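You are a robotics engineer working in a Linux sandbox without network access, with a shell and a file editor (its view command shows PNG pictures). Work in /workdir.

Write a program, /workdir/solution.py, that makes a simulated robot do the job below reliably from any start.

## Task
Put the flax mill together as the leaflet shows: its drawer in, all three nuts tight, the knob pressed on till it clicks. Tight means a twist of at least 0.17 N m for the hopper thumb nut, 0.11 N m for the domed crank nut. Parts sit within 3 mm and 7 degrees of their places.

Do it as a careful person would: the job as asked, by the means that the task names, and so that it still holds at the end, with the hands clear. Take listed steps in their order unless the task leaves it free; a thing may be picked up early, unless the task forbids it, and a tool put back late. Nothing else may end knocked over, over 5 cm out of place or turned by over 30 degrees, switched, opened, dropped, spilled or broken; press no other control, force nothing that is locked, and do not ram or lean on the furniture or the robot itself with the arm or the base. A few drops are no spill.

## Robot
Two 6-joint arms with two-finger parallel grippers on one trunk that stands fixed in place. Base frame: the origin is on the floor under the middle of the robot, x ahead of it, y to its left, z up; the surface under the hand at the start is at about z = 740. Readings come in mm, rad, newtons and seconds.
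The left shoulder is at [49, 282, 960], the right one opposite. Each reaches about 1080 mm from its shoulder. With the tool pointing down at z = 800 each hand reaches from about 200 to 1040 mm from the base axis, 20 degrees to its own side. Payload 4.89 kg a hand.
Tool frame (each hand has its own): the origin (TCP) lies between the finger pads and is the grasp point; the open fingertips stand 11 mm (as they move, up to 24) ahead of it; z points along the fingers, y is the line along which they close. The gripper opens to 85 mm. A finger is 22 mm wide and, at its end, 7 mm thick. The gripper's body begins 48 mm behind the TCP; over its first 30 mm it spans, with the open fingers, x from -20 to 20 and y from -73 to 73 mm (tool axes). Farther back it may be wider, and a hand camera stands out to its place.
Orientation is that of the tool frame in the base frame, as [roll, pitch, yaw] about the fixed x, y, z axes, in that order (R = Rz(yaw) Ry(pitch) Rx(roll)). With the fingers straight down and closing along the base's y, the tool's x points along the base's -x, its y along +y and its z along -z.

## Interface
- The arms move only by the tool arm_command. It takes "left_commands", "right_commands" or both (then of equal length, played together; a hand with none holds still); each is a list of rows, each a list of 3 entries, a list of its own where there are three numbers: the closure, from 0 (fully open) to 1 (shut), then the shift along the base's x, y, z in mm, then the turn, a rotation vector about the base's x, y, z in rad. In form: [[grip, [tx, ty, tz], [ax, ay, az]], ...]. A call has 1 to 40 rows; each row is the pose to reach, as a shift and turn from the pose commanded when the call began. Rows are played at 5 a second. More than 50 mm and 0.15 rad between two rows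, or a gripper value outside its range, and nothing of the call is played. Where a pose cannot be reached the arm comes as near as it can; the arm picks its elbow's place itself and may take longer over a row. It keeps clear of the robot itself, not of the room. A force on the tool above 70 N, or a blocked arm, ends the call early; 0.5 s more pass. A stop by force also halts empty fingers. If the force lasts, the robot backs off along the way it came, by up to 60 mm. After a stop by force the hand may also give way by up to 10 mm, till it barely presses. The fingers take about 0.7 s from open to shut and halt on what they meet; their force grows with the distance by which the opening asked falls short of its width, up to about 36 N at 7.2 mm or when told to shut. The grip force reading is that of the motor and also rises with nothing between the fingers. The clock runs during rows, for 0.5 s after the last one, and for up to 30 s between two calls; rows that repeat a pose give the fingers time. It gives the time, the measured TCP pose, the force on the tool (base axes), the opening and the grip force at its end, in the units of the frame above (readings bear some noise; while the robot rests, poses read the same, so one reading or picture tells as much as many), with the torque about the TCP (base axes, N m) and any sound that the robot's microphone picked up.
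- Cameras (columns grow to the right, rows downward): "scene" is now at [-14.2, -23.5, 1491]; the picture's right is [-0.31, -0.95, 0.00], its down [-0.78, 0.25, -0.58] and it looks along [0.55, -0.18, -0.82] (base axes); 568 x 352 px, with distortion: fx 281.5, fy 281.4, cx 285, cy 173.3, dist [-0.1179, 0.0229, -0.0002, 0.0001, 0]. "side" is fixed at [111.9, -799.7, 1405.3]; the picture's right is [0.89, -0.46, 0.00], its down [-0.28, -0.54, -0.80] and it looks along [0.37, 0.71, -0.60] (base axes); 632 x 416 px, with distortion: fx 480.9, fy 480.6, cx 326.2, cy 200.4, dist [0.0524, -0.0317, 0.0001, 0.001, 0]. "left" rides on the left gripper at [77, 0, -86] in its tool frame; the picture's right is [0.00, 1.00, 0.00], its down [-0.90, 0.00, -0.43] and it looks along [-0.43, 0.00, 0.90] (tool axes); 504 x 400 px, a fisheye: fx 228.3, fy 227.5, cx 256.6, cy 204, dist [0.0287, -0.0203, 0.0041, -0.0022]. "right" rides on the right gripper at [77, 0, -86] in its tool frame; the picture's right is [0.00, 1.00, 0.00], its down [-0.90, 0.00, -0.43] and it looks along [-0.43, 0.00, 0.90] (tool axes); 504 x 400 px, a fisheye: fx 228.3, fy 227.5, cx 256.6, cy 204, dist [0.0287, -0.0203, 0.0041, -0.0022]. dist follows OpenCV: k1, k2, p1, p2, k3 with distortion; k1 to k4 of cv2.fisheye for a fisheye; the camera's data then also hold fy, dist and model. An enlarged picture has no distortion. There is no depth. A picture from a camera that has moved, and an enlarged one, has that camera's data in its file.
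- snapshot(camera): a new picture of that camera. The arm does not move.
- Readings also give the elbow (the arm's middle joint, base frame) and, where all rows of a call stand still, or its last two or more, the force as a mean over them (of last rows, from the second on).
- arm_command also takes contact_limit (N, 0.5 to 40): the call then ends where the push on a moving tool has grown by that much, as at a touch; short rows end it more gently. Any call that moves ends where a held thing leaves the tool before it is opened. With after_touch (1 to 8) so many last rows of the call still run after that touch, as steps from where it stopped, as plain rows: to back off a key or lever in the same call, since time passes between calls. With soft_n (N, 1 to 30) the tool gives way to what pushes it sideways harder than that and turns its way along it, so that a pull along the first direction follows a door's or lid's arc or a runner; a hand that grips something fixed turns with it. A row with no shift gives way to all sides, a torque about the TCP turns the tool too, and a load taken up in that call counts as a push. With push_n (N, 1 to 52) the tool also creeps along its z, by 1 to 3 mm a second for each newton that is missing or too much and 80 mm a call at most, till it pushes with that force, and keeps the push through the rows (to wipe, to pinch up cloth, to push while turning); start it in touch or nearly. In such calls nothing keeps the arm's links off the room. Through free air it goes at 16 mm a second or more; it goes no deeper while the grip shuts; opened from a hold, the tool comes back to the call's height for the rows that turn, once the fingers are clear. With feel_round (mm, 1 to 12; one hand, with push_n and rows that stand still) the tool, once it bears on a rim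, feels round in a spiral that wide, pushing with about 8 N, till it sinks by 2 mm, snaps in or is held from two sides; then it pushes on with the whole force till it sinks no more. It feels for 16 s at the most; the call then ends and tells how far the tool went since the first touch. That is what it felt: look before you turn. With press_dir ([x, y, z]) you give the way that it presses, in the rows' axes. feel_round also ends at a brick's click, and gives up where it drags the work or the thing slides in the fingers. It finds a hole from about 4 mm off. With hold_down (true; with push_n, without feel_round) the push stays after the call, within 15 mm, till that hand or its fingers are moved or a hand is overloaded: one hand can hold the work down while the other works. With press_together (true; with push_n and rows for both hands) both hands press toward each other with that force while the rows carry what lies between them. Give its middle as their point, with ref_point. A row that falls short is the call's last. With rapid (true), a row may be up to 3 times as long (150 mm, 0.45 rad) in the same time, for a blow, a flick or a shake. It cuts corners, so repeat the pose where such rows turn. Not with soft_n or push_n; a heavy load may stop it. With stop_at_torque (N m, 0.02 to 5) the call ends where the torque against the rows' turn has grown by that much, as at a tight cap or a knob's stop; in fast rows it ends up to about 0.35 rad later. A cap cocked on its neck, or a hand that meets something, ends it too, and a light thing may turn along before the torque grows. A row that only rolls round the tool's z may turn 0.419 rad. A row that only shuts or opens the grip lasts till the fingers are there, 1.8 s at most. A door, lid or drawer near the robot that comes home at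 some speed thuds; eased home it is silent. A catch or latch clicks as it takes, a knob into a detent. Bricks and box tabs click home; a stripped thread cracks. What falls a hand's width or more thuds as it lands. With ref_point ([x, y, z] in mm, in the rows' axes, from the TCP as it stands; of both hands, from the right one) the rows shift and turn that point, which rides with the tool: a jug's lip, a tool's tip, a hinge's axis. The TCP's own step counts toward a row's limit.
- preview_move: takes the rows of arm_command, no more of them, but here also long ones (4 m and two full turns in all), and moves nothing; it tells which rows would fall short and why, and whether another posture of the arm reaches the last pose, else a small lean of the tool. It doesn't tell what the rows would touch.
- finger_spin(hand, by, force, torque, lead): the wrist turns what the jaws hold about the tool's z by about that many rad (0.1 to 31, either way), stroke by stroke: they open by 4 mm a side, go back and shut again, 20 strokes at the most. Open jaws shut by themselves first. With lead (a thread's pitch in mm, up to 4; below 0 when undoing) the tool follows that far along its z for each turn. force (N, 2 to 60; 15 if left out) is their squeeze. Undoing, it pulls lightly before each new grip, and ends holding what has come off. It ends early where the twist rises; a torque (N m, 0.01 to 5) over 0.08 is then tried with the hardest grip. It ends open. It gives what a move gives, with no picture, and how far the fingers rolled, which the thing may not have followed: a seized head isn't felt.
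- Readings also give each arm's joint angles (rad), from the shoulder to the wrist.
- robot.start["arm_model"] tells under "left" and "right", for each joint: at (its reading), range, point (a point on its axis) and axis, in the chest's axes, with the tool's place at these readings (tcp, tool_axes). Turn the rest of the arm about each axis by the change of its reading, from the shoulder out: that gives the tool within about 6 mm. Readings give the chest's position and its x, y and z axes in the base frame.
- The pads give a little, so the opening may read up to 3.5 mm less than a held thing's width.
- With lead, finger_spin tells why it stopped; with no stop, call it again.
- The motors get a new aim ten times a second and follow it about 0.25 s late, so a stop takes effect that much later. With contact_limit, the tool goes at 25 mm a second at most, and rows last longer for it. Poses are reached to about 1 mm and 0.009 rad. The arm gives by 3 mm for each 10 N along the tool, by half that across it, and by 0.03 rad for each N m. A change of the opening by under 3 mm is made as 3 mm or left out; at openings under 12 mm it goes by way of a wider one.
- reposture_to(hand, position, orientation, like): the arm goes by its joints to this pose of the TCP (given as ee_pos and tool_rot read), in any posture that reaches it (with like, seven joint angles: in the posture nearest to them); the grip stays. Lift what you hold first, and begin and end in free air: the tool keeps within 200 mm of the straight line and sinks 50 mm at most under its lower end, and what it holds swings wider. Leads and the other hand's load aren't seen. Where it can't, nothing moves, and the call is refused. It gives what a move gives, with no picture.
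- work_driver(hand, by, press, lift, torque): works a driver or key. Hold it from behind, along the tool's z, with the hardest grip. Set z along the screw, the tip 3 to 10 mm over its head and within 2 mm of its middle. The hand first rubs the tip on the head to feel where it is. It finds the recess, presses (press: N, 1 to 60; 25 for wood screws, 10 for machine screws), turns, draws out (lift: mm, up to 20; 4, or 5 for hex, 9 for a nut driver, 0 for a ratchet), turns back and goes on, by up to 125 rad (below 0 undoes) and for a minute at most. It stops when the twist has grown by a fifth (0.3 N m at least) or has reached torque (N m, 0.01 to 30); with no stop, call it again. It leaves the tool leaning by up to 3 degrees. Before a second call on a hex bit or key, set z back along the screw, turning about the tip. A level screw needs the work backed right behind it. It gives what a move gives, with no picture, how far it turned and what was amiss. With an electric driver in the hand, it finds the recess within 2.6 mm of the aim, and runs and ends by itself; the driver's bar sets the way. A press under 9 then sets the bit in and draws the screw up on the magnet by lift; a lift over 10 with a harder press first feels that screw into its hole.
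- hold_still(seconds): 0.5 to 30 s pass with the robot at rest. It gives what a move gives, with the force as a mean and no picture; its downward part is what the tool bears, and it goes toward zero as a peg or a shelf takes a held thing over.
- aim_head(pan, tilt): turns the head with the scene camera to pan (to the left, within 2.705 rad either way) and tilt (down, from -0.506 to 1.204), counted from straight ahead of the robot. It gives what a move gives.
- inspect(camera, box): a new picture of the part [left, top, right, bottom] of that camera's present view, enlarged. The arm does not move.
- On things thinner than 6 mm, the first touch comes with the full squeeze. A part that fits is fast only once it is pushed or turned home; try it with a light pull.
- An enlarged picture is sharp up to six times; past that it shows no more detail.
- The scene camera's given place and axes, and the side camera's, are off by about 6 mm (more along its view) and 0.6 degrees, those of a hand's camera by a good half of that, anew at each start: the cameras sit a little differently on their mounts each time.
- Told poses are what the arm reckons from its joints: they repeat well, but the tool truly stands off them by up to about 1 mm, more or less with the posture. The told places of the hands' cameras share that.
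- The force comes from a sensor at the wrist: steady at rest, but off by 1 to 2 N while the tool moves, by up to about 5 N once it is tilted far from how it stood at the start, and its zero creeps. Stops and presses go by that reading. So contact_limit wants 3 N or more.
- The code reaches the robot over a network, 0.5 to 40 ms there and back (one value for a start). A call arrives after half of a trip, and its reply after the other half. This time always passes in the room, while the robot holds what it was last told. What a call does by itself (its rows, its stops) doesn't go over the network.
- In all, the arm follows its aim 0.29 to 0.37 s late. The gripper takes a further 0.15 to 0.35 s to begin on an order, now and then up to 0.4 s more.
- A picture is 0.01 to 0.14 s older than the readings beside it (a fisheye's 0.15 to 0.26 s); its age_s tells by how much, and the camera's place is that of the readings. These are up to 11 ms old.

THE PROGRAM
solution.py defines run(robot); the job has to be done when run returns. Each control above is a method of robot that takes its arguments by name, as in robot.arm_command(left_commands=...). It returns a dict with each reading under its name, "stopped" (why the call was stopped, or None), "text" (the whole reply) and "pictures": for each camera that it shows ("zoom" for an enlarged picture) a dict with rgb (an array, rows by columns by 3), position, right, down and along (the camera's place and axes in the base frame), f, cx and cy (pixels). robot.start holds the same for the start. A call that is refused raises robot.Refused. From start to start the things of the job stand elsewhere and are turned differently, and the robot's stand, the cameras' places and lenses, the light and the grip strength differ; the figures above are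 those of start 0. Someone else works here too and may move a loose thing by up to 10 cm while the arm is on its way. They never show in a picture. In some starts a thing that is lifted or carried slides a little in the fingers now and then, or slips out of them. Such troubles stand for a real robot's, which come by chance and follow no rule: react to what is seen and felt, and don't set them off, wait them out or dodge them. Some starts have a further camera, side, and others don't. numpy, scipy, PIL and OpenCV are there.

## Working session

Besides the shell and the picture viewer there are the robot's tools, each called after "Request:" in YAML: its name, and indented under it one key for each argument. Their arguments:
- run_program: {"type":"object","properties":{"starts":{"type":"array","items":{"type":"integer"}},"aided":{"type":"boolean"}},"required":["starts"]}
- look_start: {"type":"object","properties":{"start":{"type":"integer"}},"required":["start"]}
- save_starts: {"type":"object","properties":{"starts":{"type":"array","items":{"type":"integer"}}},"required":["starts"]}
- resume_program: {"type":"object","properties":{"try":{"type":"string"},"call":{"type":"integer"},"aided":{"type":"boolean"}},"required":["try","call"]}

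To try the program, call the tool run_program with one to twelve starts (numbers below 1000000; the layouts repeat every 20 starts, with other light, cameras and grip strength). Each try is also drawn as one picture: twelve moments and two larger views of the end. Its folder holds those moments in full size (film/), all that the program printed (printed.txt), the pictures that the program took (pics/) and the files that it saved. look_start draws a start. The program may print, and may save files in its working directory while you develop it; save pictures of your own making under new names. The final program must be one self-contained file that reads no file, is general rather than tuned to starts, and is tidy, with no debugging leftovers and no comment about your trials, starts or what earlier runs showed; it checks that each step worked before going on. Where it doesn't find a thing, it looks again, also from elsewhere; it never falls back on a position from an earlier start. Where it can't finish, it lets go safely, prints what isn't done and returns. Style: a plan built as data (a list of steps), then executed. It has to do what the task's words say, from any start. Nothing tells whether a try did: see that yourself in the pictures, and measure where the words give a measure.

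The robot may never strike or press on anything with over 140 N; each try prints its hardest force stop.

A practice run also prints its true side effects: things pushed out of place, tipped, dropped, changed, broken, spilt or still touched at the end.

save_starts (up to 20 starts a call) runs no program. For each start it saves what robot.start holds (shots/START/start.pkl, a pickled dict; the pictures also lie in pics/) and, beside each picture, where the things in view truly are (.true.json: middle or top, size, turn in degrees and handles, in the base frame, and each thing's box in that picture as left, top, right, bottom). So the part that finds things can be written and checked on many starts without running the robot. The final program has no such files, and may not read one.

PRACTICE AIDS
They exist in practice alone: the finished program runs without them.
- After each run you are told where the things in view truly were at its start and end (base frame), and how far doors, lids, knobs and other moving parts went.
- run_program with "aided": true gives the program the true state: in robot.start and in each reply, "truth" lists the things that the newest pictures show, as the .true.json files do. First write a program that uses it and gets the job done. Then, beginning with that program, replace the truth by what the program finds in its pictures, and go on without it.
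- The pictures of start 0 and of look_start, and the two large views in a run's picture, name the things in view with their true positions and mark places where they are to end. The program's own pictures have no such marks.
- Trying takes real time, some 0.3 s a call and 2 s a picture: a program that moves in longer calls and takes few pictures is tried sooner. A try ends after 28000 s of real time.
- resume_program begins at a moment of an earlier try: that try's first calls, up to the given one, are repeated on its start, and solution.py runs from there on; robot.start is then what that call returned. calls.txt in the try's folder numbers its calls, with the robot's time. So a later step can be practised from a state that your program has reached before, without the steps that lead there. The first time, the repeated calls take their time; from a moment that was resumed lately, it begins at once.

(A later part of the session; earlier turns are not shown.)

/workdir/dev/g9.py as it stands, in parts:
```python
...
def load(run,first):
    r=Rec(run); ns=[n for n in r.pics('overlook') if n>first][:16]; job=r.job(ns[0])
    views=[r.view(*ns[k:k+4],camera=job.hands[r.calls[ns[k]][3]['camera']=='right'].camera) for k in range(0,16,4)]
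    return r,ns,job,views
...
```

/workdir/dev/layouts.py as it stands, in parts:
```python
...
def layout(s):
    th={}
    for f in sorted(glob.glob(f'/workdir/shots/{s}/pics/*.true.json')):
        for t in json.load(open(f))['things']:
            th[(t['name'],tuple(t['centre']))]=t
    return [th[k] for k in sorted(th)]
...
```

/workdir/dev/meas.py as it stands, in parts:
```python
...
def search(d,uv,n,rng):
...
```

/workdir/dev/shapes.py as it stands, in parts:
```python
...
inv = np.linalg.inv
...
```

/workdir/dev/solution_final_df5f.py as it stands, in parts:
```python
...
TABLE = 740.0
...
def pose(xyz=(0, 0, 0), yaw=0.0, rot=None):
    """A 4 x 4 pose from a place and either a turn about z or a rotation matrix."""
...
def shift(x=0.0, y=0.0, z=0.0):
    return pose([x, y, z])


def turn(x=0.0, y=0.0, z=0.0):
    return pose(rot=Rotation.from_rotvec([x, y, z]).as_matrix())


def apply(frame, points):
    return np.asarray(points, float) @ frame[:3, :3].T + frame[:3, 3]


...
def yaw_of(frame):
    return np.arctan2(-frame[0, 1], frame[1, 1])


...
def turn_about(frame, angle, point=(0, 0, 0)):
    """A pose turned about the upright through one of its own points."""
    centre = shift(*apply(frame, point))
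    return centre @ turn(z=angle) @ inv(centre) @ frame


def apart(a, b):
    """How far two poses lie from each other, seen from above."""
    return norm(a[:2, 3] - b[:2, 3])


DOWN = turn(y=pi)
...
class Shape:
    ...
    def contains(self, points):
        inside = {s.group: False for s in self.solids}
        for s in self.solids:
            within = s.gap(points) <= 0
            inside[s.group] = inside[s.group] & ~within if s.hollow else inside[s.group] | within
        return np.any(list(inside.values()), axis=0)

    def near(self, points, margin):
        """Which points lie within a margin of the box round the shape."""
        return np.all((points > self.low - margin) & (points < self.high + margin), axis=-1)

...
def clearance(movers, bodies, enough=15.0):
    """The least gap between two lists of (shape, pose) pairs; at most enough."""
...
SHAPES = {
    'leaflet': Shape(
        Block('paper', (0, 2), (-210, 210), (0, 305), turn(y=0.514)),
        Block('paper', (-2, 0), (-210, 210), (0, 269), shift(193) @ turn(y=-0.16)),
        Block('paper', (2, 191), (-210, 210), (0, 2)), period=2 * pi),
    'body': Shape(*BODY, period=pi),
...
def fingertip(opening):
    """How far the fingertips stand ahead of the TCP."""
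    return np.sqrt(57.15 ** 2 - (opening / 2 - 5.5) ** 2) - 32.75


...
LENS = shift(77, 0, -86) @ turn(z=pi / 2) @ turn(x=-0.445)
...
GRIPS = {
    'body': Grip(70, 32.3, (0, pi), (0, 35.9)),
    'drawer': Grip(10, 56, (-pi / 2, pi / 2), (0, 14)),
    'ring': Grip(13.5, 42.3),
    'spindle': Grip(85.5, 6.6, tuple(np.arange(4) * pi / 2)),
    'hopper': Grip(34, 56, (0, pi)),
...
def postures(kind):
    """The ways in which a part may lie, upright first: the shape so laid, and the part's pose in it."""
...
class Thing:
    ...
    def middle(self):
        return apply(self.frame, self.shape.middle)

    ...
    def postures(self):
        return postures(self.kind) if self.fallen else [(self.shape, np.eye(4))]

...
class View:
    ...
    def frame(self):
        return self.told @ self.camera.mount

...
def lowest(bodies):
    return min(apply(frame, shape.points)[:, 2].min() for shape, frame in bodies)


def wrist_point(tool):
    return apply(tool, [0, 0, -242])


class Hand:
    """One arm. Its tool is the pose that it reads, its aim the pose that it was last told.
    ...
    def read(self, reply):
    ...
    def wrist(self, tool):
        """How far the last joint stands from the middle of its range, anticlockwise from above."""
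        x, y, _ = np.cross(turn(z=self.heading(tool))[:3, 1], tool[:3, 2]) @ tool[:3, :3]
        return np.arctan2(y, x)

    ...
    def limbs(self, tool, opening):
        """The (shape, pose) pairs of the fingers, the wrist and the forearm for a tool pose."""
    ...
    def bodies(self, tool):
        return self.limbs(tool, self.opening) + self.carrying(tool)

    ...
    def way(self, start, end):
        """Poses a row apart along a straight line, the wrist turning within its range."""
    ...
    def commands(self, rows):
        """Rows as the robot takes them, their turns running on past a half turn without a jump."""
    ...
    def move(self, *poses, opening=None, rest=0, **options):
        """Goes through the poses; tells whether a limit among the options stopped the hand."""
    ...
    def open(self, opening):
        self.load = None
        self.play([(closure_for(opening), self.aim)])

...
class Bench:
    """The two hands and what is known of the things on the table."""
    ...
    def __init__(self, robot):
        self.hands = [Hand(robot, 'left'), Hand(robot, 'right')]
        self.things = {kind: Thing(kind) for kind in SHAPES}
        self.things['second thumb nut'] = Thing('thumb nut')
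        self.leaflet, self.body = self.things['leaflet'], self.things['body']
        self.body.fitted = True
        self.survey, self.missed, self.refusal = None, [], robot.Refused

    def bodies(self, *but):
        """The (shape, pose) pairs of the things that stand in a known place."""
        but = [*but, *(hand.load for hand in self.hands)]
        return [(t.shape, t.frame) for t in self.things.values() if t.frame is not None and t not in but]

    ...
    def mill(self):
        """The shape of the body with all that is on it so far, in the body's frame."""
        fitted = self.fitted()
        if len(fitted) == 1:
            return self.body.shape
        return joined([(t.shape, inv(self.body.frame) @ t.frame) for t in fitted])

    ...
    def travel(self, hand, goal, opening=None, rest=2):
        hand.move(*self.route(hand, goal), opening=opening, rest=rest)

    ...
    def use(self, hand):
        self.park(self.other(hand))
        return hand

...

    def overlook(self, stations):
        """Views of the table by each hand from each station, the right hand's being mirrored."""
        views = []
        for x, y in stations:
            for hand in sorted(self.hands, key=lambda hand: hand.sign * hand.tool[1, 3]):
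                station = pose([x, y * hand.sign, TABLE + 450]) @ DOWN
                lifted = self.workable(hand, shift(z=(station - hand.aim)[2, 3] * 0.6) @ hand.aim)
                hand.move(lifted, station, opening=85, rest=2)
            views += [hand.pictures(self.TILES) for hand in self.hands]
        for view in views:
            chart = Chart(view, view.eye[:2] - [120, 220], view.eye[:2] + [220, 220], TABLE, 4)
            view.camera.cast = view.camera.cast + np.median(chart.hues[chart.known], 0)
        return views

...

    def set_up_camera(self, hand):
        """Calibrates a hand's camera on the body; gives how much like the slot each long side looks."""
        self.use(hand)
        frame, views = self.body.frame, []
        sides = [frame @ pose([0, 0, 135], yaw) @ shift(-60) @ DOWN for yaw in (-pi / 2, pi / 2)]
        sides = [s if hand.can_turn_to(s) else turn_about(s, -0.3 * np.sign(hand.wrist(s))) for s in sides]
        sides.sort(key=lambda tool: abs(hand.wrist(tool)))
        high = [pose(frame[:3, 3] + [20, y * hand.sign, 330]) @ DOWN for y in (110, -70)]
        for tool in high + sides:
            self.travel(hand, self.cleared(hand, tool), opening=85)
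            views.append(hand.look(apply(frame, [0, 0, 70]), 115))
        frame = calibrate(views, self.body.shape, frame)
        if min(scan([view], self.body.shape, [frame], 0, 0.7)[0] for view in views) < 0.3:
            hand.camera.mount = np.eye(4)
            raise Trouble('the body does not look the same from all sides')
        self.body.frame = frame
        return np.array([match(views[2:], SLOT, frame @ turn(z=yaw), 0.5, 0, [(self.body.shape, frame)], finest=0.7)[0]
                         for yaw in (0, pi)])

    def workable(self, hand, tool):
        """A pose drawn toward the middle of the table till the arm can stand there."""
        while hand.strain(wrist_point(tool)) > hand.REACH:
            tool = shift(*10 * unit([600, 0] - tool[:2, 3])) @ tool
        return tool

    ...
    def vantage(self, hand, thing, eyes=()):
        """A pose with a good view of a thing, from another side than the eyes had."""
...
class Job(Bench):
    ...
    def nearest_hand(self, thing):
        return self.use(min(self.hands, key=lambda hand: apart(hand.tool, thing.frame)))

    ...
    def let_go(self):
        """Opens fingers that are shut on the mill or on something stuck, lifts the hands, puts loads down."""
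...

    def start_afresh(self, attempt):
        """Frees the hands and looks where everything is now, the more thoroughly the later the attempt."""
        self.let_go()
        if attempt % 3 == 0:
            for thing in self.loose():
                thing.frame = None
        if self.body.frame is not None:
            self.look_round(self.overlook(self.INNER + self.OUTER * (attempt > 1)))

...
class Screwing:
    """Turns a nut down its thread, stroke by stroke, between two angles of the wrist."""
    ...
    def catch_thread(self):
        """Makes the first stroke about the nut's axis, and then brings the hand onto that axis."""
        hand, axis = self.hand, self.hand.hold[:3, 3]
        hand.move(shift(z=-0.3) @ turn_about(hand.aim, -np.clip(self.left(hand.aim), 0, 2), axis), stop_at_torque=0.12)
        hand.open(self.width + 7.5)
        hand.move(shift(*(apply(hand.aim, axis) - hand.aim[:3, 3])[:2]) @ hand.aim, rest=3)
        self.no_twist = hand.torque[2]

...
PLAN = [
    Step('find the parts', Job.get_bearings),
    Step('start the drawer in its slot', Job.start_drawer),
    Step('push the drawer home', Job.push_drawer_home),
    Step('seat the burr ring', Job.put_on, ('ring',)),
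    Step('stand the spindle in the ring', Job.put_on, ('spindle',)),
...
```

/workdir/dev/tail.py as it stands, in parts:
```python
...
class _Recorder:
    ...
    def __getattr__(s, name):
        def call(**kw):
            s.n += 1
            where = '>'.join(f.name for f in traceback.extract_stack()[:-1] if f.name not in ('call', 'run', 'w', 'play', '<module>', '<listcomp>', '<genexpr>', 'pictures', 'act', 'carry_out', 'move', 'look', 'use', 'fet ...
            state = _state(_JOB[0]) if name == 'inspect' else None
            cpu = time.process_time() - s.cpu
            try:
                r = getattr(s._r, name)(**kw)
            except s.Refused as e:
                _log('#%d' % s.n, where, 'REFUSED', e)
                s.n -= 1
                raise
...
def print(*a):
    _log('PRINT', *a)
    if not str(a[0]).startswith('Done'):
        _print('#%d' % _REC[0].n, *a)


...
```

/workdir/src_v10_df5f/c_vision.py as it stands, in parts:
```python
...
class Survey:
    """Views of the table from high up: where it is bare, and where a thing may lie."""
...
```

View /workdir/runs/054_start1045/film.png

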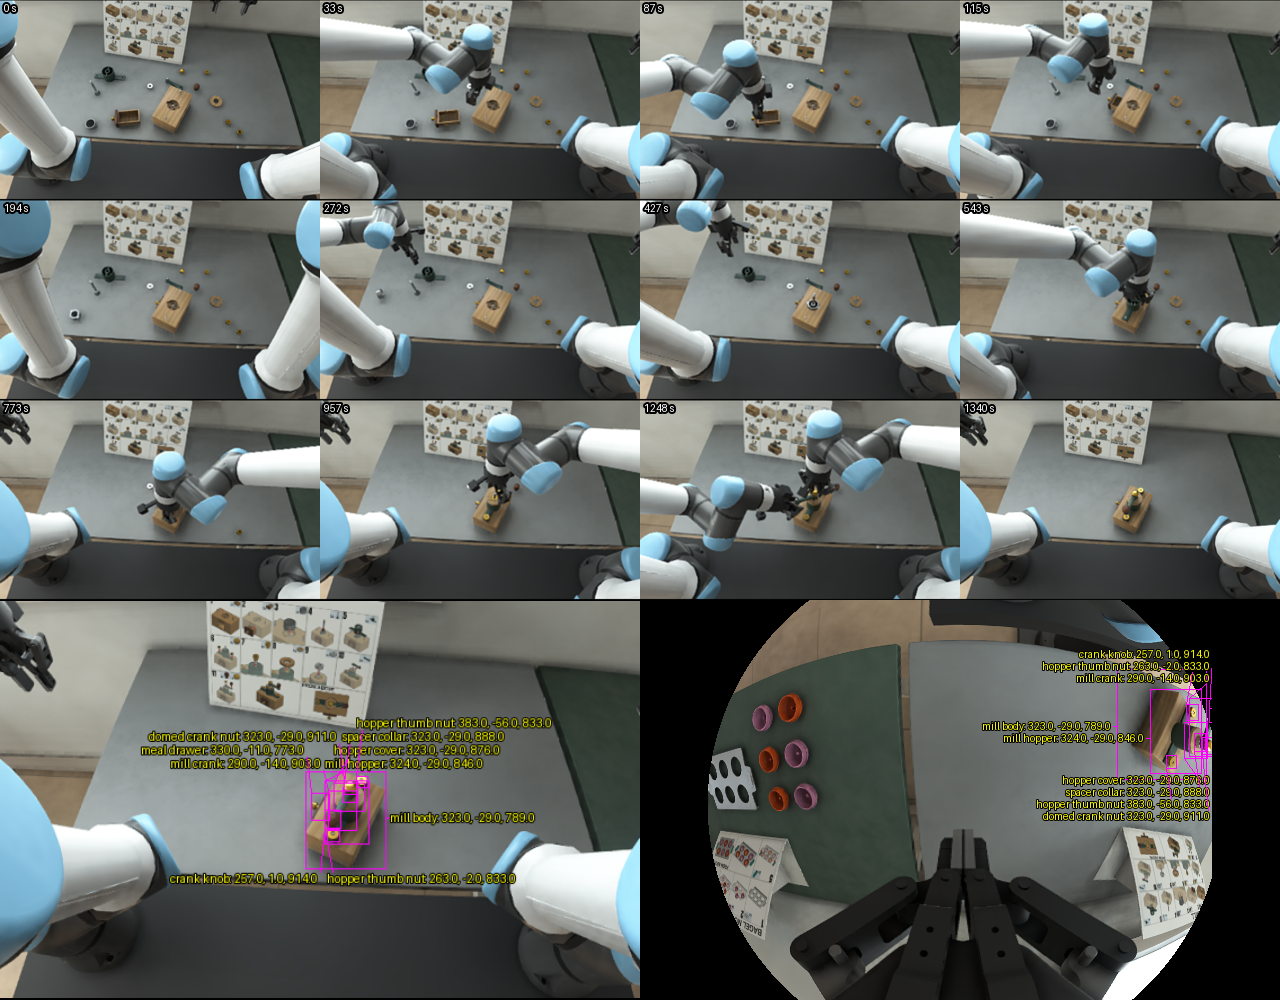

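```bash
cd /workdir && ls -d runs/051* && timeout 120 python3 - <<'E'
import pickle,zlib,glob,sys,numpy as np
sys.path.insert(0,'dev')
class U(pickle.Unpickler):
    def find_class(s,m,n):
        try: return super().find_class(m,n)
        except Exception: return type(n,(),{})
import io
for run in sorted(glob.glob('runs/051*')):
    d=U(io.BytesIO(zlib.decompress(open(run+'/rec.pkl','rb').read()))).load()
    calls=d['calls']; print(run,len(calls))
    seq=[];last=None
    def tr(r):
        t=r.get('truth') or []
        return t.get('things',t) if isinstance(t,dict) else t
    groups=[]
    for n,name,where,kw,r,st in calls:
        if 'pull_tight' in where and name=='arm_command':
            side='left' if 'left_commands' in kw else 'right'
            if not groups or n-groups[-1][-1][0]>12: groups.append([])
            groups[-1].append((n,round(r[side+'_torque'][2],3)))
    for g in groups: print('  twist',g[-1][0],[x[1] for x in g][-7:])
    out=[]
    for n,name,where,kw,r,st in calls:
        if name!='inspect': continue
        t={}
        for x in tr(r): t.setdefault(x['name'],[]).append(x)
        w=lambda a:round((a+180)%360-180,1)
        if n>groups[1][-1][0] and 'mill body' in t and len(t.get('hopper thumb nut',[]))==2:
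            s=sorted(w(x['yaw']-t['mill body'][0]['yaw']) for x in t['hopper thumb nut'])
            out.append(('T',n,s))
        if n>groups[-1][-1][0] and 'domed crank nut' in t and 'burr spindle' in t:
            out.append(('D',n,w(t['domed crank nut'][0]['yaw']-t['burr spindle'][0]['yaw']), t['mill crank'][0].get('tilt') if 'mill crank' in t else None))
    for k in 'TD':
        o=[x[1:] for x in out if x[0]==k]; print('  ',k,o[:1],o[-1:])
E
```

```text
runs/051_start1015
runs/051_start1016
runs/051_start1022
runs/051_start1015 701
  twist 290 [0.07, 0.16, 0.18, 0.2, 0.24, 0.27]
  twist 330 [0.1, 0.15, 0.23, 0.19, 0.26]
  twist 634 [0.14, 0.14, 0.09, 0.11, 0.14, 0.17, 0.22]
   T [(335, [-152.0, -38.0])] [(699, [-152.0, -37.0])]
   D [(643, 19.0, 4)] [(699, 19.0, 4)]
runs/051_start1016 542
  twist 258 [0.22, 0.19, 0.17, 0.15, 0.14, 0.09, 0.09]
  twist 313 [0.15, 0.15, 0.15, 0.08, 0.03, 0.15, 0.25]
  twist 471 [0.09, 0.12, 0.1, 0.08, 0.13, 0.16, 0.21]
   T [(318, [1.0, 72.0])] [(540, [1.0, 72.0])]
   D [(480, 135.0, 5)] [(540, 135.0, 3)]
runs/051_start1022 658
  twist 315 [0.18, 0.14, 0.11, 0.04, 0.18, 0.23, 0.31]
  twist 368 [0.18, 0.16, 0.13, 0.11, 0.05, 0.19, 0.28]
  twist 587 [-0.02, 0.0, 0.05, 0.1, 0.16, 0.2, 0.26]
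   T [(373, [-70.0, 100.0])] [(656, [-70.0, 100.0])]
   D [(596, 21.0, 3)] [(656, 21.0, 5)]
```

```bash
cd /workdir && timeout 280 python3 - <<'E'
import pickle,zlib,glob,sys,io,numpy as np
class U(pickle.Unpickler):
    def find_class(s,m,n):
        try: return super().find_class(m,n)
        except Exception: return type(n,(),{})
rows=[]
for run in sorted(glob.glob('runs/04[0-9]*/rec.pkl')+glob.glob('runs/05*/rec.pkl')):
    try: d=U(io.BytesIO(zlib.decompress(open(run,'rb').read()))).load()
    except Exception as e: continue
    groups=[];zero=0
    for n,name,where,kw,r,st in d['calls']:
        if name!='arm_command': continue
        side='left' if 'left_commands' in kw else 'right'
        if 'catch_thread' in where: zero=r[side+'_torque'][2]; new=True
        if 'pull_tight' in where:
            if new: groups.append([]); new=False
            groups[-1].append((round(r[side+'_torque'][2]-zero,2),r[side+'_grasp_force'],'crank' in where))
    for g in groups:
        rows.append((g[0][2],max(x[0] for x in g),len(g),round(max(x[1] for x in g)),run[5:-8],[x[0] for x in g]))
for kind in (False,True):
    r=sorted(x for x in rows if x[0]==kind)
    print('domed' if kind else 'thumb',len(r),'peaks',[x[1] for x in r][:10],'median',r[len(r)//2][1],'max',r[-1][1], 'grip',sorted(set(x[3] for x in r)))
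    for x in r[:3]: print('  ',x[1:5],x[5])
E
```

```text
thumb 38 peaks [0.11, 0.23, 0.23, 0.23, 0.23, 0.23, 0.23, 0.24, 0.24, 0.24] median 0.27 max 0.36 grip [24, 26, 27, 28, 29, 30, 31, 33, 37, 38, 39, 40, 42, 43, 44]
   (0.11, 66, 44, '041_start60') [-0.01, 0.05, 0.07, 0.06, 0.01, 0.04, 0.09, 0.11, 0.11, 0.09, 0.08, 0.06, 0.03, 0.05, 0.09, 0.06, 0.06, 0.06, 0.0, 0.07, 0.04, 0.02, 0.01, 0.03, 0.07, 0.09, 0.06, 0.04, 0.03, 0.02, 0.06, 0.06, 0.04, 0.03, 0.03, 0.07, 0.08, 0.01, 0.06, 0.09, 0.06, 0.03, 0.02, 0.04, 0.06, 0.07, 0.04, 0.03, 0.04, 0.1, 0.11, 0.08, 0.05, 0.05, 0.03, 0.07, 0.06, 0.04, 0.02, 0.03, 0.06, 0.07, 0.06, 0.02, 0.01, 0.07]
   (0.23, 2, 28, '044_start101') [0.21, 0.23]
   (0.23, 12, 27, '044_start94') [0.1, 0.16, 0.23, 0.11, 0.19, 0.19, 0.16, 0.12, 0.11, 0.07, 0.09, 0.23]
domed 17 peaks [0.16, 0.19, 0.2, 0.2, 0.21, 0.22, 0.23, 0.23, 0.23, 0.23] median 0.23 max 0.31 grip [24, 26, 27, 28, 30, 31, 33, 38, 39, 40, 43]
   (0.16, 4, 43, '043_start60') [0.0, 0.0, 0.14, 0.16]
   (0.19, 11, 26, '044_start91') [0.01, 0.01, 0.05, 0.13, 0.11, 0.09, 0.06, 0.11, 0.14, 0.18, 0.19]
   (0.2, 4, 30, '044_start99') [0.03, 0.02, 0.16, 0.2]
```

```bash
cd /workdir && head -c 900 dev/layouts.py; echo ...; ls -lt dev/*.py | awk '{print $8,$9}' | head -40 | tr '\n' ' '; echo; grep -l -i "random\|default_rng" dev/*.py | tr '\n' ' '; echo; grep -n "#" solution.py | grep -v "# ---" | cut -c1-150
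```

```text
import json,glob,pickle,sys
import numpy as np, cv2
def layout(s):
    th={}
    for f in sorted(glob.glob(f'/workdir/shots/{s}/pics/*.true.json')):
        for t in json.load(open(f))['things']:
            th[(t['name'],tuple(t['centre']))]=t
    return [th[k] for k in sorted(th)]
if __name__=='__main__':
    sizes={}
    im=np.full((4*400,5*400,3),255,np.uint8)
    for s in range(20):
        L=layout(s); sub=np.full((400,400,3),255,np.uint8)
        f=lambda p:(int(200-p[1]*0.38),int(395-(p[0]-100)*0.42*0.905))
        for t in L:
            sizes.setdefault(t['name'],set()).add((tuple(t['size']),tuple(t['foot_top_z'])))
            a=np.radians(t['yaw']); R=np.array([[np.cos(a),-np.sin(a)],[np.sin(a),np.cos(a)]])
            c=np.array(t['centre'][:2]); h=np.array(t['size'][:2])/2
            P=[c+R@(h*np.array(k)) for k in[(1,1),(1,-1),(-1,-1),(-1,1)]]
            cv2.polylines(su...
20:59 dev/solution_final_df5f.py 20:17 dev/x_mill.py 20:17 dev/tail.py 20:17 dev/ed4.py 20:12 dev/om1.py 20:12 dev/ed3.py 20:01 dev/ed2.py 20:01 dev/ed1.py 19:29 dev/x_full.py 19:29 dev/solution_final_1d75.py 18:30 dev/solution_final_33a7.py 16:15 dev/x_hold.py 14:58 dev/x_pull.py 14:55 dev/h2.py 14:17 dev/g7.py 14:17 dev/e84.py 13:42 dev/e83.py 13:40 dev/r1.py 13:40 dev/g12.py 13:39 dev/g11.py 12:35 dev/h1.py 11:34 dev/g10.py 11:34 dev/g8.py 11:10 dev/e82.py 11:10 dev/b2.py 11:09 dev/b1.py 11:09 dev/e81.py 11:06 dev/k2.py 11:05 dev/ex.py 10:02 dev/x_drop.py 10:00 dev/x_prev.py 09:57 dev/g9.py 09:56 dev/k1.py 09:56 dev/rec.py 09:42 dev/hull.py 09:41 dev/g6.py 09:40 dev/sl.py 08:48 dev/e.py 08:42 dev/g5.py 08:41 dev/g4.py 
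dev/hull.py dev/x_drop.py dev/x_mill.py 
265:LEDGES = [TABLE + z for z in (80, 85, 132, 141)]  # the tops of the body, the hopper's bar, its rim and the cover
392:# Where a part can be held however it lies: a point, the width there and the lines to close along.
410:# The turns, about x and y, in which a fallen part may come to rest.
486:# A colour is a region of (log red/green, log green/blue), counted from the table's: a line
487:# between two ends, and how far from that line it may stray.
834:    GIVE = 0.1  # mm for each newton, where the hand yields to a push from the side
995:STEEPEST = 0.9  # how far a hand may lean to turn a fallen part over
1556:# How far a fitted part may stand turned, and its play along and about its own axes.
1562:# The drawer in the body's frame: about to enter its slot, and all the way in.
1564:# The crank is loose on its square: how far it hangs down when bare, under its nut, and when pressed.
```

```bash
cd /workdir && ls shots | tr '\n' ' '; echo; timeout 60 python3 - <<'E'
import json,glob,os
seen={}
for d in glob.glob('shots/*'):
    s=int(os.path.basename(d))%20
    if s in seen: continue
    T={}
    for f in glob.glob(d+'/**/*.true.json',recursive=True):
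        j=json.load(open(f)); j=j.get('things',j) if isinstance(j,dict) else j
        for x in j: T[x['name']]=x
    if 'mill body' in T: seen[s]=T
for s in sorted(seen):
    T=seen[s]; b=T['mill body']; l=T.get('leaflet')
    print(s,[round(v) for v in b['centre'][:2]],round(b['yaw']),'leaflet',l and ([round(v) for v in l['centre'][:2]],round(l['yaw'])))
E
```

```text
0 1 10 11 12 13 14 15 16 17 18 19 2 3 4 5 6 7 8 9 
0 [581, -113] 111 leaflet None
1 [515, 80] -29 leaflet ([842, 40], -88)
2 [542, -43] -101 leaflet ([767, -179], -93)
3 [584, -66] -98 leaflet ([850, -72], -87)
4 [499, -182] -173 leaflet ([738, -28], -95)
5 [323, -27] 155 leaflet ([723, 121], -99)
6 [539, -86] 11 leaflet ([812, 5], -88)
7 [514, -50] 95 leaflet ([743, 64], -91)
8 [461, -45] -88 leaflet ([753, -45], -92)
9 [707, -12] -88 leaflet None
10 [550, -42] 39 leaflet ([807, -120], -93)
11 [589, 89] 76 leaflet ([912, 68], -85)
12 [474, 55] -161 leaflet ([804, 34], -92)
13 [566, 18] -169 leaflet ([809, 158], -96)
14 [420, 66] 9 leaflet ([801, 64], -89)
15 [532, -62] -33 leaflet ([824, -167], -92)
16 [532, -128] -74 leaflet ([823, -53], -86)
17 [578, -45] 93 leaflet ([866, 54], -91)
18 [569, -17] -45 leaflet ([799, -128], -96)
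19 [365, 181] 172 leaflet ([808, 11], -89)
```

```bash
cd /workdir && nproc && free -g | head -2 && sed -n '/^class Thing/,/^def /p' src/b_parts.py | head -70; grep -n "^def \|^class \|    def " src/c_vision.py; sed -n '/def from_edge/,/^$/p' src/c_vision.py; sed -n '/^def clearance/,/^$/p' src/a_geometry.py; grep -n "GRID\|CELL\|AREA" src/c_vision.py | head
```

```text
2
               total        used        free      shared  buff/cache   available
Mem:               3           0           3           0           0           3
class Thing:
    """A part or the leaflet. Its frame is None while it is not found; a fallen one may lie anyhow."""
    kind: str
    frame: np.ndarray = None
    fitted: bool = False
    fallen: bool = False

    @property
    def shape(self):
        return SHAPES[self.kind]

    @property
    def middle(self):
        return apply(self.frame, self.shape.middle)

    @property
    def top(self):
        return apply(self.frame, self.shape.points)[:, 2].max()

    @property
    def floor(self):
        """The height of what it lies on."""
        foot = apply(self.frame, self.shape.points)[:, 2].min()
        return min(TABLE, *LEDGES, key=lambda z: abs(z - foot))

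    @property
    def upright(self):
        return tilt_of(self.frame) < 0.1

    @property
    def postures(self):
        return postures(self.kind) if self.fallen else [(self.shape, np.eye(4))]

    def lose(self):
        self.frame, self.fitted, self.fallen = None, False, True

    def settle(self):
        """Notes that the thing has come to rest on the table."""
        if self.upright:
            self.frame = pose(self.frame[:3, 3], yaw_of(self.frame))
        foot = apply(self.frame, self.shape.points)[:, 2].min() - self.shape.low[2] * self.upright
        self.frame = shift(z=TABLE - foot) @ self.frame
18:def chroma(colours):
22:def likeness(hues, colour):
29:class Camera:
32:    def __init__(self):
36:class View:
39:    def __init__(self, camera, pictures, hiders):
46:    def frame(self):
50:    def eye(self):
53:    def grain(self, point):
57:    def colours(self, points, step):
74:    def flattened(self, points, height):
79:    def edges(self, shape, frame, others):
87:class Chart:
90:    def __init__(self, view, low, high, height, step):
102:    def cells(self, points):
105:    def covered_by(self, bodies):
114:    def evidence(self, colours):
124:def scan(views, shape, frames, reach, step, others=(), taken=()):
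161:def nearest_edges(view, points, normals, reach, step):
174:def nudge(amounts):
178:def refine(views, shape, frame, play, reaches, others=(), pivot=None, mount_play=np.zeros(6)):
216:def match(views, shape, frame, reach, swing, others=(), taken=(), finest=None, pivot=None):
231:def best_of(found):
236:def calibrate(views, shape, frame):
255:class Survey:
260:    def __init__(self, views):
274:    def from_edge(self, points):
280:    def spots(self, shape, taken, most, floor=TABLE):
297:    def nearest(self, place):
302:    def test(self, thing, place, taken, floor=TABLE):
    def from_edge(self, points):
        """How far inside the table's edge points lie."""
        cells = np.round((points[..., :2] - self.LOW) / self.STEP).astype(int)
        cells = np.clip(cells, 0, np.array(self.inland.shape) - 1)
        return self.inland[cells[..., 0], cells[..., 1]]

def clearance(movers, bodies, enough=15.0):
    """The least gap between two lists of (shape, pose) pairs; at most enough."""
    least = enough
    for (a, frame_a), (b, frame_b) in product(movers, bodies):
        size = (norm(a.high - a.low) + norm(b.high - b.low)) / 2
        if norm(apply(frame_a, a.middle) - apply(frame_b, b.middle)) < size + least:
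            least = b.gap(apply(inv(frame_b) @ frame_a, a.points), least)
            least = a.gap(apply(inv(frame_a) @ frame_b, b.points), least)
    return least
268:        self.bare = labels == 1 + np.argmax(np.r_[sizes[1:, cv2.CC_STAT_AREA], 0])
```

```bash
cd /workdir && timeout 100 python3 - <<'E'
import sys,numpy as np,re,glob
sys.path.insert(0,'dev')
from layouts import layout
np.set_printoptions(precision=0,suppress=True,linewidth=200)
rel={};stands=[];gaps=[]
extra={0:([864,-155],-90),9:([967,12],-92)}
import cv2
def poly(t):
    a=np.radians(t['yaw']); R=np.array([[np.cos(a),-np.sin(a)],[np.sin(a),np.cos(a)]])
    c=np.array(t['centre'][:2]); h=np.array(t['size'][:2])/2
    return np.array([c+R@(h*np.array(k)) for k in[(1,1),(1,-1),(-1,-1),(-1,1)]])
def pts(P): return np.concatenate([np.linspace(P[i],P[(i+1)%4],25) for i in range(4)])
for s in range(20):
    L=[t for t in layout(s) if 'cup' not in t['name'] and abs(t['centre'][1])<600]
    l=[t for t in L if t['name']=='leaflet']
    c,y=(l[0]['centre'][:2],l[0]['yaw']) if l else extra[s]
    stands.append([*c,y+90])
    a=np.radians(y+90); R=np.array([[np.cos(a),-np.sin(a)],[np.sin(a),np.cos(a)]])
    for t in L:
        rel.setdefault(t['name'],[]).append(np.r_[(np.array(t['centre'][:2])-c)@R,t['centre'][:2]])
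    g=[min(np.linalg.norm(pts(poly(a))[:,None]-pts(poly(b))[None],axis=2).min() for b in L if b is not a) for a in L]
    gaps.append(min(g))
print(np.array(stands).T)
for k,v in rel.items():
    v=np.array(v); print(k.ljust(18),len(v),'rel',v[:,:2].min(0),v[:,:2].max(0),'abs',v[:,2:].min(0),v[:,2:].max(0))
print(np.array(rel['mill body'])[:,:2].T); print(np.array(gaps))
E
```

```text
[[ 864.  842.  767.  850.  738.  723.  812.  743.  753.  967.  807.  912.  804.  809.  801.  824.  823.  866.  799.  808.]
 [-155.   40. -179.  -72.  -28.  121.    5.   64.  -45.   12. -120.   68.   34.  158.   64. -167.  -53.   54. -128.   11.]
 [   0.    2.   -3.    3.   -5.   -9.    2.   -1.   -2.   -2.   -3.    5.   -2.   -6.    1.   -2.    4.   -1.   -6.    1.]]
burr ring          20 rel [-503. -113.] [-149.  274.] abs [ 247. -123.] [762. 317.]
burr spindle       20 rel [-504. -271.] [-149.  398.] abs [ 323. -246.] [714. 326.]
crank knob         20 rel [-529. -399.] [-158.  205.] abs [ 290. -381.] [803. 125.]
domed crank nut    20 rel [-483. -385.] [-141.  120.] abs [ 318. -350.] [589.  -8.]
flanged bush       20 rel [-469. -502.] [-138.  119.] abs [ 242. -358.] [705. 153.]
hopper cover       20 rel [-481. -397.] [-169.  126.] abs [ 252. -457.] [640.  57.]
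hopper thumb nut   40 rel [-537. -461.] [-121.  195.] abs [ 282. -438.] [679. 137.]
meal drawer        20 rel [-475.  -22.] [-200.  396.] abs [273. -80.] [600. 499.]
mill body          20 rel [-440. -209.] [-225.  178.] abs [ 323. -182.] [707. 181.]
mill crank         20 rel [-487. -359.] [-86. 143.] abs [ 261. -381.] [741. 210.]
mill hopper        20 rel [-379.   88.] [-161.  430.] abs [415.  77.] [773. 350.]
spacer collar      20 rel [-484. -293.] [-166.  280.] abs [ 254. -338.] [790. 214.]
leaflet            18 rel [0. 0.] [0. 0.] abs [ 723. -179.] [912. 158.]
[[-283. -325. -232. -265. -225. -372. -276. -227. -292. -259. -261. -320. -331. -227. -381. -295. -296. -286. -240. -440.]
 [  42.   51.  124.   20. -174. -209.  -81. -118.  -10.  -33.   64.   49.    9. -165.    9.   95.  -55. -104.   86.  178.]]
[16. 17. 25. 15. 25. 28. 32. 22. 22. 18. 21. 21. 30. 28. 23. 18. 20. 23. 16. 20.]
```

```bash
cd /workdir && sed -n '/^class Survey/,/def from_edge/p' src/c_vision.py | head -8; sed -n '/^def postures/,/^$/p' src/b_parts.py; timeout 250 python3 - <<'E'
import pickle,zlib,glob,sys,io,re,numpy as np
class U(pickle.Unpickler):
    def find_class(s,m,n):
        try: return super().find_class(m,n)
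        except Exception: return type(n,(),{})
out={}
for run in sorted(glob.glob('runs/*/rec.pkl'),reverse=True):
    s=int(re.search(r'start(\d+)',run)[1])%20
    if s in out: continue
    try: d=U(io.BytesIO(zlib.decompress(open(run,'rb').read()))).load()
    except Exception as e: continue
    for k,st in sorted(d['states'].items()):
        st=st['state']
        if 'inland' in st and st['things']['leaflet']['frame'] is not None:
            out[s]=(st['inland'],st['things']['leaflet']['frame']); start=d['start']; break
    if len(out)==20: break
pickle.dump((out,start),open('dev/stands.pkl','wb'))
print(sorted(out), out[0][0].shape)
E
timeout 60 python3 - <<'E'
import pickle,sys,numpy as np
sys.path.insert(0,'/workdir'); import solution as S
out,start=pickle.load(open('/workdir/dev/stands.pkl','rb'))
for s,(m,F) in sorted(out.items()):
    c=np.argwhere(m>5)*S.Survey.STEP+S.Survey.LOW
    y=F[1,3]; near=c[abs(c[:,1]-y)<10][:,0]; row=c[abs(c[:,0]-near.min()-150)<10][:,1]
    print(s,F[:2,3].round(),round(np.degrees(S.yaw_of(F))),'x',near.min(),near.max(),'y',row.min(),row.max(),end=' | ')
E
```

```text
class Survey:
    """Views of the table from high up: where it is bare, and where a thing may lie."""

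    LOW, HIGH, STEP = np.array([120.0, -720.0]), np.array([1000.0, 720.0]), 3.0

    def __init__(self, views):
        self.views = views
        self.charts = [Chart(v, self.LOW, self.HIGH, TABLE, self.STEP) for v in views]
def postures(kind):
    """The ways in which a part may lie, upright first: the shape so laid, and the part's pose in it."""
    shape = SHAPES[kind]
    ways = [(shape, np.eye(4))]
    for tumble in TUMBLES[kind]:
        laid = turn(*tumble) @ shift(*-shape.middle)
        laid = shift(z=0.3 - apply(laid, shape.points)[:, 2].min()) @ laid
        ways.append((joined([(shape, laid)], shape.period if tumble == ON_HEAD else 2 * pi), laid))
    return ways

[0, 1, 2, 3, 4, 5, 6, 7, 8, 9, 10, 11, 12, 13, 14, 15, 16, 17, 18, 19] (295, 481)
0 [ 770. -156.] 0 x 303.0 969.0 y -687.0 489.0 | 1 [750.  38.] 3 x 306.0 981.0 y -489.0 690.0 | 2 [ 674. -174.] -3 x 255.0 909.0 y -639.0 540.0 | 3 [757. -77.] 3 x 306.0 960.0 y -636.0 540.0 | 4 [645. -20.] -5 x 207.0 993.0 y -591.0 588.0 | 5 [629. 138.] -9 x 204.0 999.0 y -588.0 588.0 | 6 [717.  -0.] 3 x 255.0 915.0 y -639.0 546.0 | 7 [647.  67.] -1 x 207.0 960.0 y -546.0 642.0 | 8 [658. -39.] -3 x 207.0 888.0 y -639.0 540.0 | 9 [874.  16.] -2 x 405.0 999.0 y -588.0 588.0 | 10 [ 713. -117.] -3 x 255.0 915.0 y -636.0 570.0 | 11 [819.  61.] 5 x 354.0 999.0 y -537.0 639.0 | 12 [711.  36.] -2 x 258.0 915.0 y -540.0 639.0 | 13 [716. 169.] -6 x 306.0 993.0 y -489.0 690.0 | 14 [707.  62.] 1 x 255.0 924.0 y -540.0 639.0 | 15 [ 730. -164.] -2 x 306.0 972.0 y -636.0 540.0 | 16 [731. -59.] 4 x 306.0 966.0 y -588.0 591.0 | 17 [770.  56.] -1 x 303.0 957.0 y -591.0 588.0 | 18 [ 705. -116.] -6 x 255.0 912.0 y -639.0 540.0 | 19 [716.  11.] 1 x 255.0 921.0 y -537.0 639.0 | 
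```

```bash
cd /workdir && timeout 60 python3 - <<'E'
import sys,numpy as np
sys.path.insert(0,'dev')
from layouts import layout
X0=[300,300,250,300,200,200,250,200,200,400,250,350,250,300,250,300,300,300,250,250]
Y0=[-100,100,-50,-50,0,0,-50,50,-50,0,-50,50,50,100,50,-50,0,0,-50,50]
N={'mill body': 'body', 'meal drawer': 'drawer', 'burr ring': 'ring', 'burr spindle': 'spindle', 'mill hopper': 'hopper', 'flanged bush': 'bush', 'hopper cover': 'cover', 'spacer collar': 'collar', 'mill crank': 'crank', 'hopper thumb nut': 'thumb nut', 'domed crank nut': 'domed nut', 'crank knob': 'knob'}
Z={}
for s in range(20):
    for t in layout(s):
        if t['name'] in N: Z.setdefault(N[t['name']],[]).append(np.array(t['centre'][:2])-[X0[s],Y0[s]])
Z={k:(np.min(v,0).round().tolist(),np.max(v,0).round().tolist()) for k,v in Z.items()}
print(Z); open('dev/zones.txt','w').write('ZONES = %r\n'%Z)
E
cat > dev/mock.py <<'E'


# ================================================================ MOCK
import time, traceback, types
np.set_printoptions(precision=0, suppress=True, linewidth=200)


def _site(skip=('move', 'play', '_play', 'travel', 'w', 'reaches', '_reaches', 'run', 'trial', '<module>', '<genexpr>', 'rise', 'use', 'fetch', 'mock_run', 'main')):
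    return '>'.join(f.name for f in traceback.extract_stack()[:-2] if f.name not in skip and f.filename == _site.__code__.co_filename)


def make_layout(seed):
    r = np.random.default_rng(seed)
    x0, y0 = r.choice([200, 200, 250, 250, 300, 300, 350, 400]), r.choice([-100, -50, 0, 50, 100])
    while True:
        F = {'leaflet': pose([x0 + r.uniform(405, 480), y0 + r.uniform(-145, 145), TABLE], r.uniform(-0.16, 0.16))}
        for name in ['body', 'drawer', 'hopper', 'crank', 'cover', 'spindle', 'ring', 'bush', 'collar', 'thumb nut', 'second thumb nut', 'domed nut', 'knob']:
            kind = name.replace('second ', '')
            sh = SHAPES[kind]
            lo, hi = np.array(ZONES[kind]) + [[-12, -20], [12, 20]]
            for _ in range(200):
                c = r.uniform(lo, hi) + [x0, y0]
                f = pose([*c, TABLE], r.uniform(-pi, pi)) @ shift(*-sh.middle[:2])
                p = apply(f, sh.points)
                front = apply(inv(F['leaflet']), p)[:, 0].max() < -25 or abs(apply(inv(F['leaflet']), p)[:, 1]).min() > 170
                if p[:, 0].min() > x0 + 22 and front and norm(c) < 850 and clearance([(sh, f)], [(SHAPES[k.replace('second ', '')], g) for k, g in F.items()], 18) >= 18:
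                    F[name] = f
                    break
            else:
                break
        else:
            return x0, y0, F, r


class MockView:
    def __init__(s, hand):
        s.frame = hand.tool @ LENS
        s.eye = s.frame[:3, 3]

    def edges(s, *a):
        return [[0] * 10]


W = types.SimpleNamespace(real=None)
match = lambda views, shape, frame, *a, **k: (1.0, frame)
refine = lambda views, shape, frame, *a, **k: frame
scan = lambda views, shape, frames, *a, **k: (1.0, frames[0])
calibrate = lambda views, shape, frame: frame
Hand.pictures = lambda s, *a, **k: MockView(s)


def _play(s, rows, **options):
    job = W.job
    if not options and len(rows) > 2:
        near = [t for t in job.things.values() if t.frame is not None and t is not s.load and job.other(s).load is not t]
        other = job.other(s)
        for _, tool in rows[1:-1:2]:
            mine = s.bodies(tool)
            for t in near:
                if t.kind == 'leaflet' or lowest(mine) < t.top:
                    g = clearance(mine if apart(tool, rows[0][1]) > 3 else mine[:3], [(t.shape, t.frame)], 1)
                    if g < 0.3 and not (s.load and (s.load.fitted or t.fitted and 'lower' in _site())):
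                        W.notes.add('HIT %s %s' % (t.kind, _site()))
            if clearance(mine, other.bodies(other.tool), 1) < 0.3:
                W.notes.add('HIT arm %s' % _site())
    s.closure, s.tool = rows[-1]
    s.aim, want = s.tool, 85 * (1 - s.closure)
    if want > getattr(s, '_width', 0):
        s._width = 0
    s.opening = max(want, s._width)
    if s.load:
        s.load.frame = s.tool @ s.hold
    W.calls += 1
    return False


def _reaches(s, *poses):
    ways = [s.way(a, b) for a, b in zip([s.aim, *poses], poses)]
    tools = [t for way in ways for t in way[::-4][::-1]]
    if W.real is None:
        def ok(t):
            p = wrist_point(t)
            return norm(p[:2] - s.base) > 200 and norm(s.limbs(t, 50)[2][1][:3, 3] - s.shoulder) < 812 and abs(s.wrist(t)) < 3.1
        good = all(map(ok, tools))
    else:
        aim, s.aim = s.aim, W.real_aim[s.side]
        lead = s.way(s.aim, aim)[::-8][::-1]
        cmd = s.commands([(s.closure, t) for t in (lead + tools)[:40]])
        s.aim = aim
        try:
            text = W.real.preview_move(**cmd)['text']
        except W.real.Refused as e:
            W.notes.add('REFUSED %s' % str(e)[:60])
            text = ''
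        good = 'short' not in text
        if not good:
            W.why = 'lead %d of %d: %s' % (len(lead), len(lead + tools), text[:160])
    if not good:
        W.why = '%s %s -> %s %s' % (s.side, s.aim[:3, 3], poses[-1][:3, 3], W.why if W.real else '')
    return good


Hand.play, Hand.reaches = _play, _reaches


def _wrap(cls, name):
    def deco(f):
        old = getattr(cls, name)

        def w(*a, **k):
            return f(old, *a, **k)
        setattr(cls, name, w)
    return deco


@_wrap(Bench, 'grab')
def grab(old, s, hand, thing, tool, width=None, *a):
    hand._width = width or GRIPS[thing.kind].width
    return old(s, hand, thing, tool, width, *a)


@_wrap(Bench, 'overlook')
def overlook(old, s, stations):
    for x, y in stations:
        for hand in sorted(s.hands, key=lambda hand: hand.sign * hand.tool[1, 3]):
            station = pose([x, y * hand.sign, TABLE + 450]) @ DOWN
            hand.move(s.workable(hand, shift(z=(station - hand.aim)[2, 3] * 0.6) @ hand.aim), station, opening=85, rest=2)
    return []


def find_mill(s, views):
    if s.survey is None or s.body.frame is None:
        s.survey = Survey.__new__(Survey)
        s.survey.from_edge = lambda p: np.minimum(p[..., 0] - W.x0 - 3, 590 - abs(p[..., 1] - W.y0))
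        s.leaflet.frame, s.body.frame = W.F['leaflet'], W.F['body']
    return True


def look_round(s, views):
    for n, t in s.things.items():
        if t.frame is None:
            t.frame = W.F[n]
            t.fallen = not t.upright


def examine(s, thing):
    hand, eyes = s.use(min(s.hands, key=lambda hand: norm(thing.middle[:2] - hand.base))), []
    for _ in range(2):
        s.travel(hand, s.vantage(hand, thing, eyes), 85)
        eyes.append(MockView(hand).eye)
    thing.fallen = not thing.upright
    W.asides.append(thing.kind)


def lower(s, hand, goal, seat):
    tool = lambda z, yaw=0: shift(z=z) @ goal @ turn(z=yaw) @ inv(hand.hold)
    hand.move(tool(max((hand.load.frame - goal)[2, 3] - 2, seat.lead + 9)), tool(seat.lead + 9), rest=6)
    hand.move(tool(seat.lead + 3), tool(0), contact_limit=5)
    return True


def screw(s, twist):
    s.catch_thread()
    h = s.hand
    for w in (s.start, s.end):
        h.move(turn_about(h.aim, w - h.wrist(h.aim)), contact_limit=1)
    h.open(s.width + 9)
    s.nut.frame = shift(z=-s.DEPTH) @ s.nut.frame


def press_on(s, thing, *a):
    hand = s.nearest_hand(thing)
    tool = pose(apply(thing.frame, [0, 0, thing.shape.high[2] + fingertip(0)]), yaw_of(hand.tool)) @ DOWN
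    s.travel(hand, shift(z=16) @ tool, rest=0)
    hand.open(0)
    hand.heard = 'click'


Bench.find_mill, Bench.look_round, Bench.examine, Job.lower, Screwing.run, Job.press_on = find_mill, look_round, examine, lower, screw, press_on


@_wrap(Bench, 'set_up_camera')
def set_up_camera(old, s, hand):
    old(s, hand)
    return np.array([1.0, 0])


def _keep(job):
    for n, t in job.things.items():
        if t.frame is not None:
            W.F[n] = t.frame


@_wrap(Bench, 'miss')
def miss(old, s, *a):
    _keep(s)
    return old(s, *a)


@_wrap(Job, 'start_afresh')
def start_afresh(old, s, attempt):
    s.let_go()
    _keep(s)
    return old(s, attempt)


@_wrap(Job, 'fetch')
def fetch(old, s, thing, goal, merit):
    u = W.rng.random()
    if u < W.upset and thing.frame is not None and thing.kind not in W.done:
        W.done.add(thing.kind)
        fall = u < W.upset * 0.6
        for _ in range(100):
            ways = postures(thing.kind)
            shape, laid = ways[W.rng.integers(len(ways)) * fall]
            a = W.rng.uniform(-pi, pi)
            c = thing.middle[:2] + fall * W.rng.random() * (goal[:2] - thing.middle[:2]) + W.rng.uniform(30, 100) * np.array([np.cos(a), np.sin(a)])
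            f = pose([*c, TABLE], W.rng.uniform(-pi, pi)) @ shift(*-shape.middle[:2]) @ laid
            p = apply(f, thing.shape.points)
            gap = 3 if fall else 10
            if p[:, 0].min() > W.x0 + 10 and clearance([(thing.shape, f)], s.bodies(thing), gap) >= gap and not s.mill().contains(apply(inv(s.body.frame), p)).any() and (apply(inv(s.leaflet.frame), p)[:, 0].max() < -8 or abs(apply(inv(s.leaflet.frame), p)[:, 1]).min() > 150):
                thing.frame, thing.fallen = f, fall
                W.asides.append('%s-%s' % ('fell' if fall else 'moved', thing.kind))
                break
    return old(s, thing, goal, merit)


def trial(robot, seed, upset=0.0, attempts=3):
    W.x0, W.y0, W.F, W.rng = make_layout(seed)
    W.notes, W.calls, W.asides, W.upset, W.done, W.why = set(), 0, [], upset, set(), ''
    W.job = job = Job(robot)
    t0, troubles, result, body = time.process_time(), [], 'ok', W.F['body']
    for k, step in enumerate(PLAN):
        for attempt in range(attempts):
            try:
                if attempt:
                    job.start_afresh(attempt)
                step.action(job, *step.details)
                break
            except Trouble as e:
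                site = '>'.join(f.name for f in traceback.extract_tb(e.__traceback__)[1:] if f.name not in ('w', 'move', 'fetch', 'travel'))
                troubles.append('%d %s [%s] %s' % (k, e, site, W.why if 'reach' in str(e) else ''))
            except Exception:
                troubles.append(traceback.format_exc()[-500:])
        else:
            result = 'FAIL'
            break
    head = '%s %d x0 %d body %s %.0f cpu %.0f %s' % (result, seed, W.x0, body[:2, 3], np.degrees(yaw_of(body)), time.process_time() - t0, ','.join(W.asides))
    return result, head, list(dict.fromkeys(troubles)), sorted(W.notes)
E
cat > dev/mk.py <<'E'
"""mk.py first last [upset]"""
import sys,glob,pickle,types,os
os.environ['OMP_NUM_THREADS']=os.environ['OPENBLAS_NUM_THREADS']='1'
src=''.join(open(f).read() for f in sorted(glob.glob('/workdir/src/[a-z]_*.py')))+open('/workdir/dev/zones.txt').read()+open('/workdir/dev/mock.py').read()
path='/tmp/mock_%d.py'%os.getpid(); open(path,'w').write(src)
M=types.ModuleType('M'); sys.modules['M']=M; exec(compile(src,path,'exec'),M.__dict__)
robot=types.SimpleNamespace(start=pickle.load(open('/workdir/shots/0/start.pkl','rb')),Refused=KeyError)
if __name__=='__main__':
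    seeds=[int(s) for s in sys.argv[1].split(',')] if ',' in sys.argv[1] or sys.argv[2]=='-' else range(int(sys.argv[1]),int(sys.argv[2]))
    for seed in seeds:
        r,head,tr,notes=M.trial(robot,seed,float(sys.argv[3]) if len(sys.argv)>3 else 0)
        print(head,*tr,*notes,sep='\n    ',flush=True)
E
(timeout 200 python3 dev/mk.py 0 3 > /tmp/a.txt 2>&1 & timeout 200 python3 dev/mk.py 3 6 > /tmp/b.txt 2>&1; wait); cat /tmp/a.txt /tmp/b.txt | cut -c1-220
```

```text
{'ring': ([47.0, -131.0], [417.0, 317.0]), 'spindle': ([36.0, -246.0], [414.0, 326.0]), 'knob': ([40.0, -368.0], [403.0, 125.0]), 'domed nut': ([68.0, -333.0], [350.0, 12.0]), 'bush': ([37.0, -358.0], [414.0, 53.0]), 'cover': ([52.0, -357.0], [358.0, 57.0]), 'thumb nut': ([32.0, -388.0], [400.0, 139.0]), 'drawer': ([73.0, -30.0], [337.0, 399.0]), 'body': ([115.0, -182.0], [319.0, 131.0]), 'crank': ([61.0, -357.0], [439.0, 160.0]), 'hopper': ([115.0, 131.0], [383.0, 350.0]), 'collar': ([54.0, -364.0], [390.0, 170.0])}
FAIL 0 x0 350 body [638. 170.] 38 cpu 0 
    1 the fingers did not close on the drawer [start_drawer>pick>grab>grab] 
FAIL 1 x0 250 body [424. -53.] 118 cpu 1 thumb nut,thumb nut,thumb nut
    1 the fingers did not close on the thumb nut [start_drawer>make_room>move_aside>grab>grab] 
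FAIL 2 x0 350 body [590.   5.] -112 cpu 0 
    1 the fingers did not close on the drawer [start_drawer>pick>grab>grab] 
FAIL 3 x0 350 body [ 474. -149.] -8 cpu 1 cover,cover,cover
    1 the fingers did not close on the cover [start_drawer>make_room>move_aside>grab>grab] 
FAIL 4 x0 300 body [541.  31.] 109 cpu 0 
    1 the fingers did not close on the body [start_drawer>make_room>draw_body_back>take_hold>grab>grab] 
FAIL 5 x0 300 body [413. -85.] 180 cpu 1 crank,crank,crank
    1 the fingers did not close on the crank [start_drawer>make_room>move_aside>grab>grab] 
```

```bash
cd /workdir && python3 - <<'E'
s=open('dev/mock.py').read()
s=s.replace("    if want > getattr(s, '_width', 0):\n","    if want > getattr(s, '_width', 0) and not getattr(s, '_grabbing', False):\n")
s=s.replace("    return old(s, hand, thing, tool, width, *a)\n","    hand._grabbing = True\n    try:\n        return old(s, hand, thing, tool, width, *a)\n    finally:\n        hand._grabbing = False\n")
open('dev/mock.py','w').write(s)
E
(timeout 200 python3 dev/mk.py 0 4 > /tmp/a.txt 2>&1 & timeout 200 python3 dev/mk.py 4 8 > /tmp/b.txt 2>&1; wait); cat /tmp/a.txt /tmp/b.txt | cut -c1-220
```

```text
ok 0 x0 350 body [638. 170.] 38 cpu 9 
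ok 1 x0 250 body [424. -53.] 118 cpu 9 thumb nut
ok 2 x0 350 body [590.   5.] -112 cpu 10 
ok 3 x0 350 body [ 474. -149.] -8 cpu 11 cover
ok 4 x0 300 body [541.  31.] 109 cpu 9 
ok 5 x0 300 body [413. -85.] 180 cpu 10 crank,ring
ok 6 x0 250 body [428.  38.] -136 cpu 10 
ok 7 x0 400 body [571. 156.] -178 cpu 10 
```

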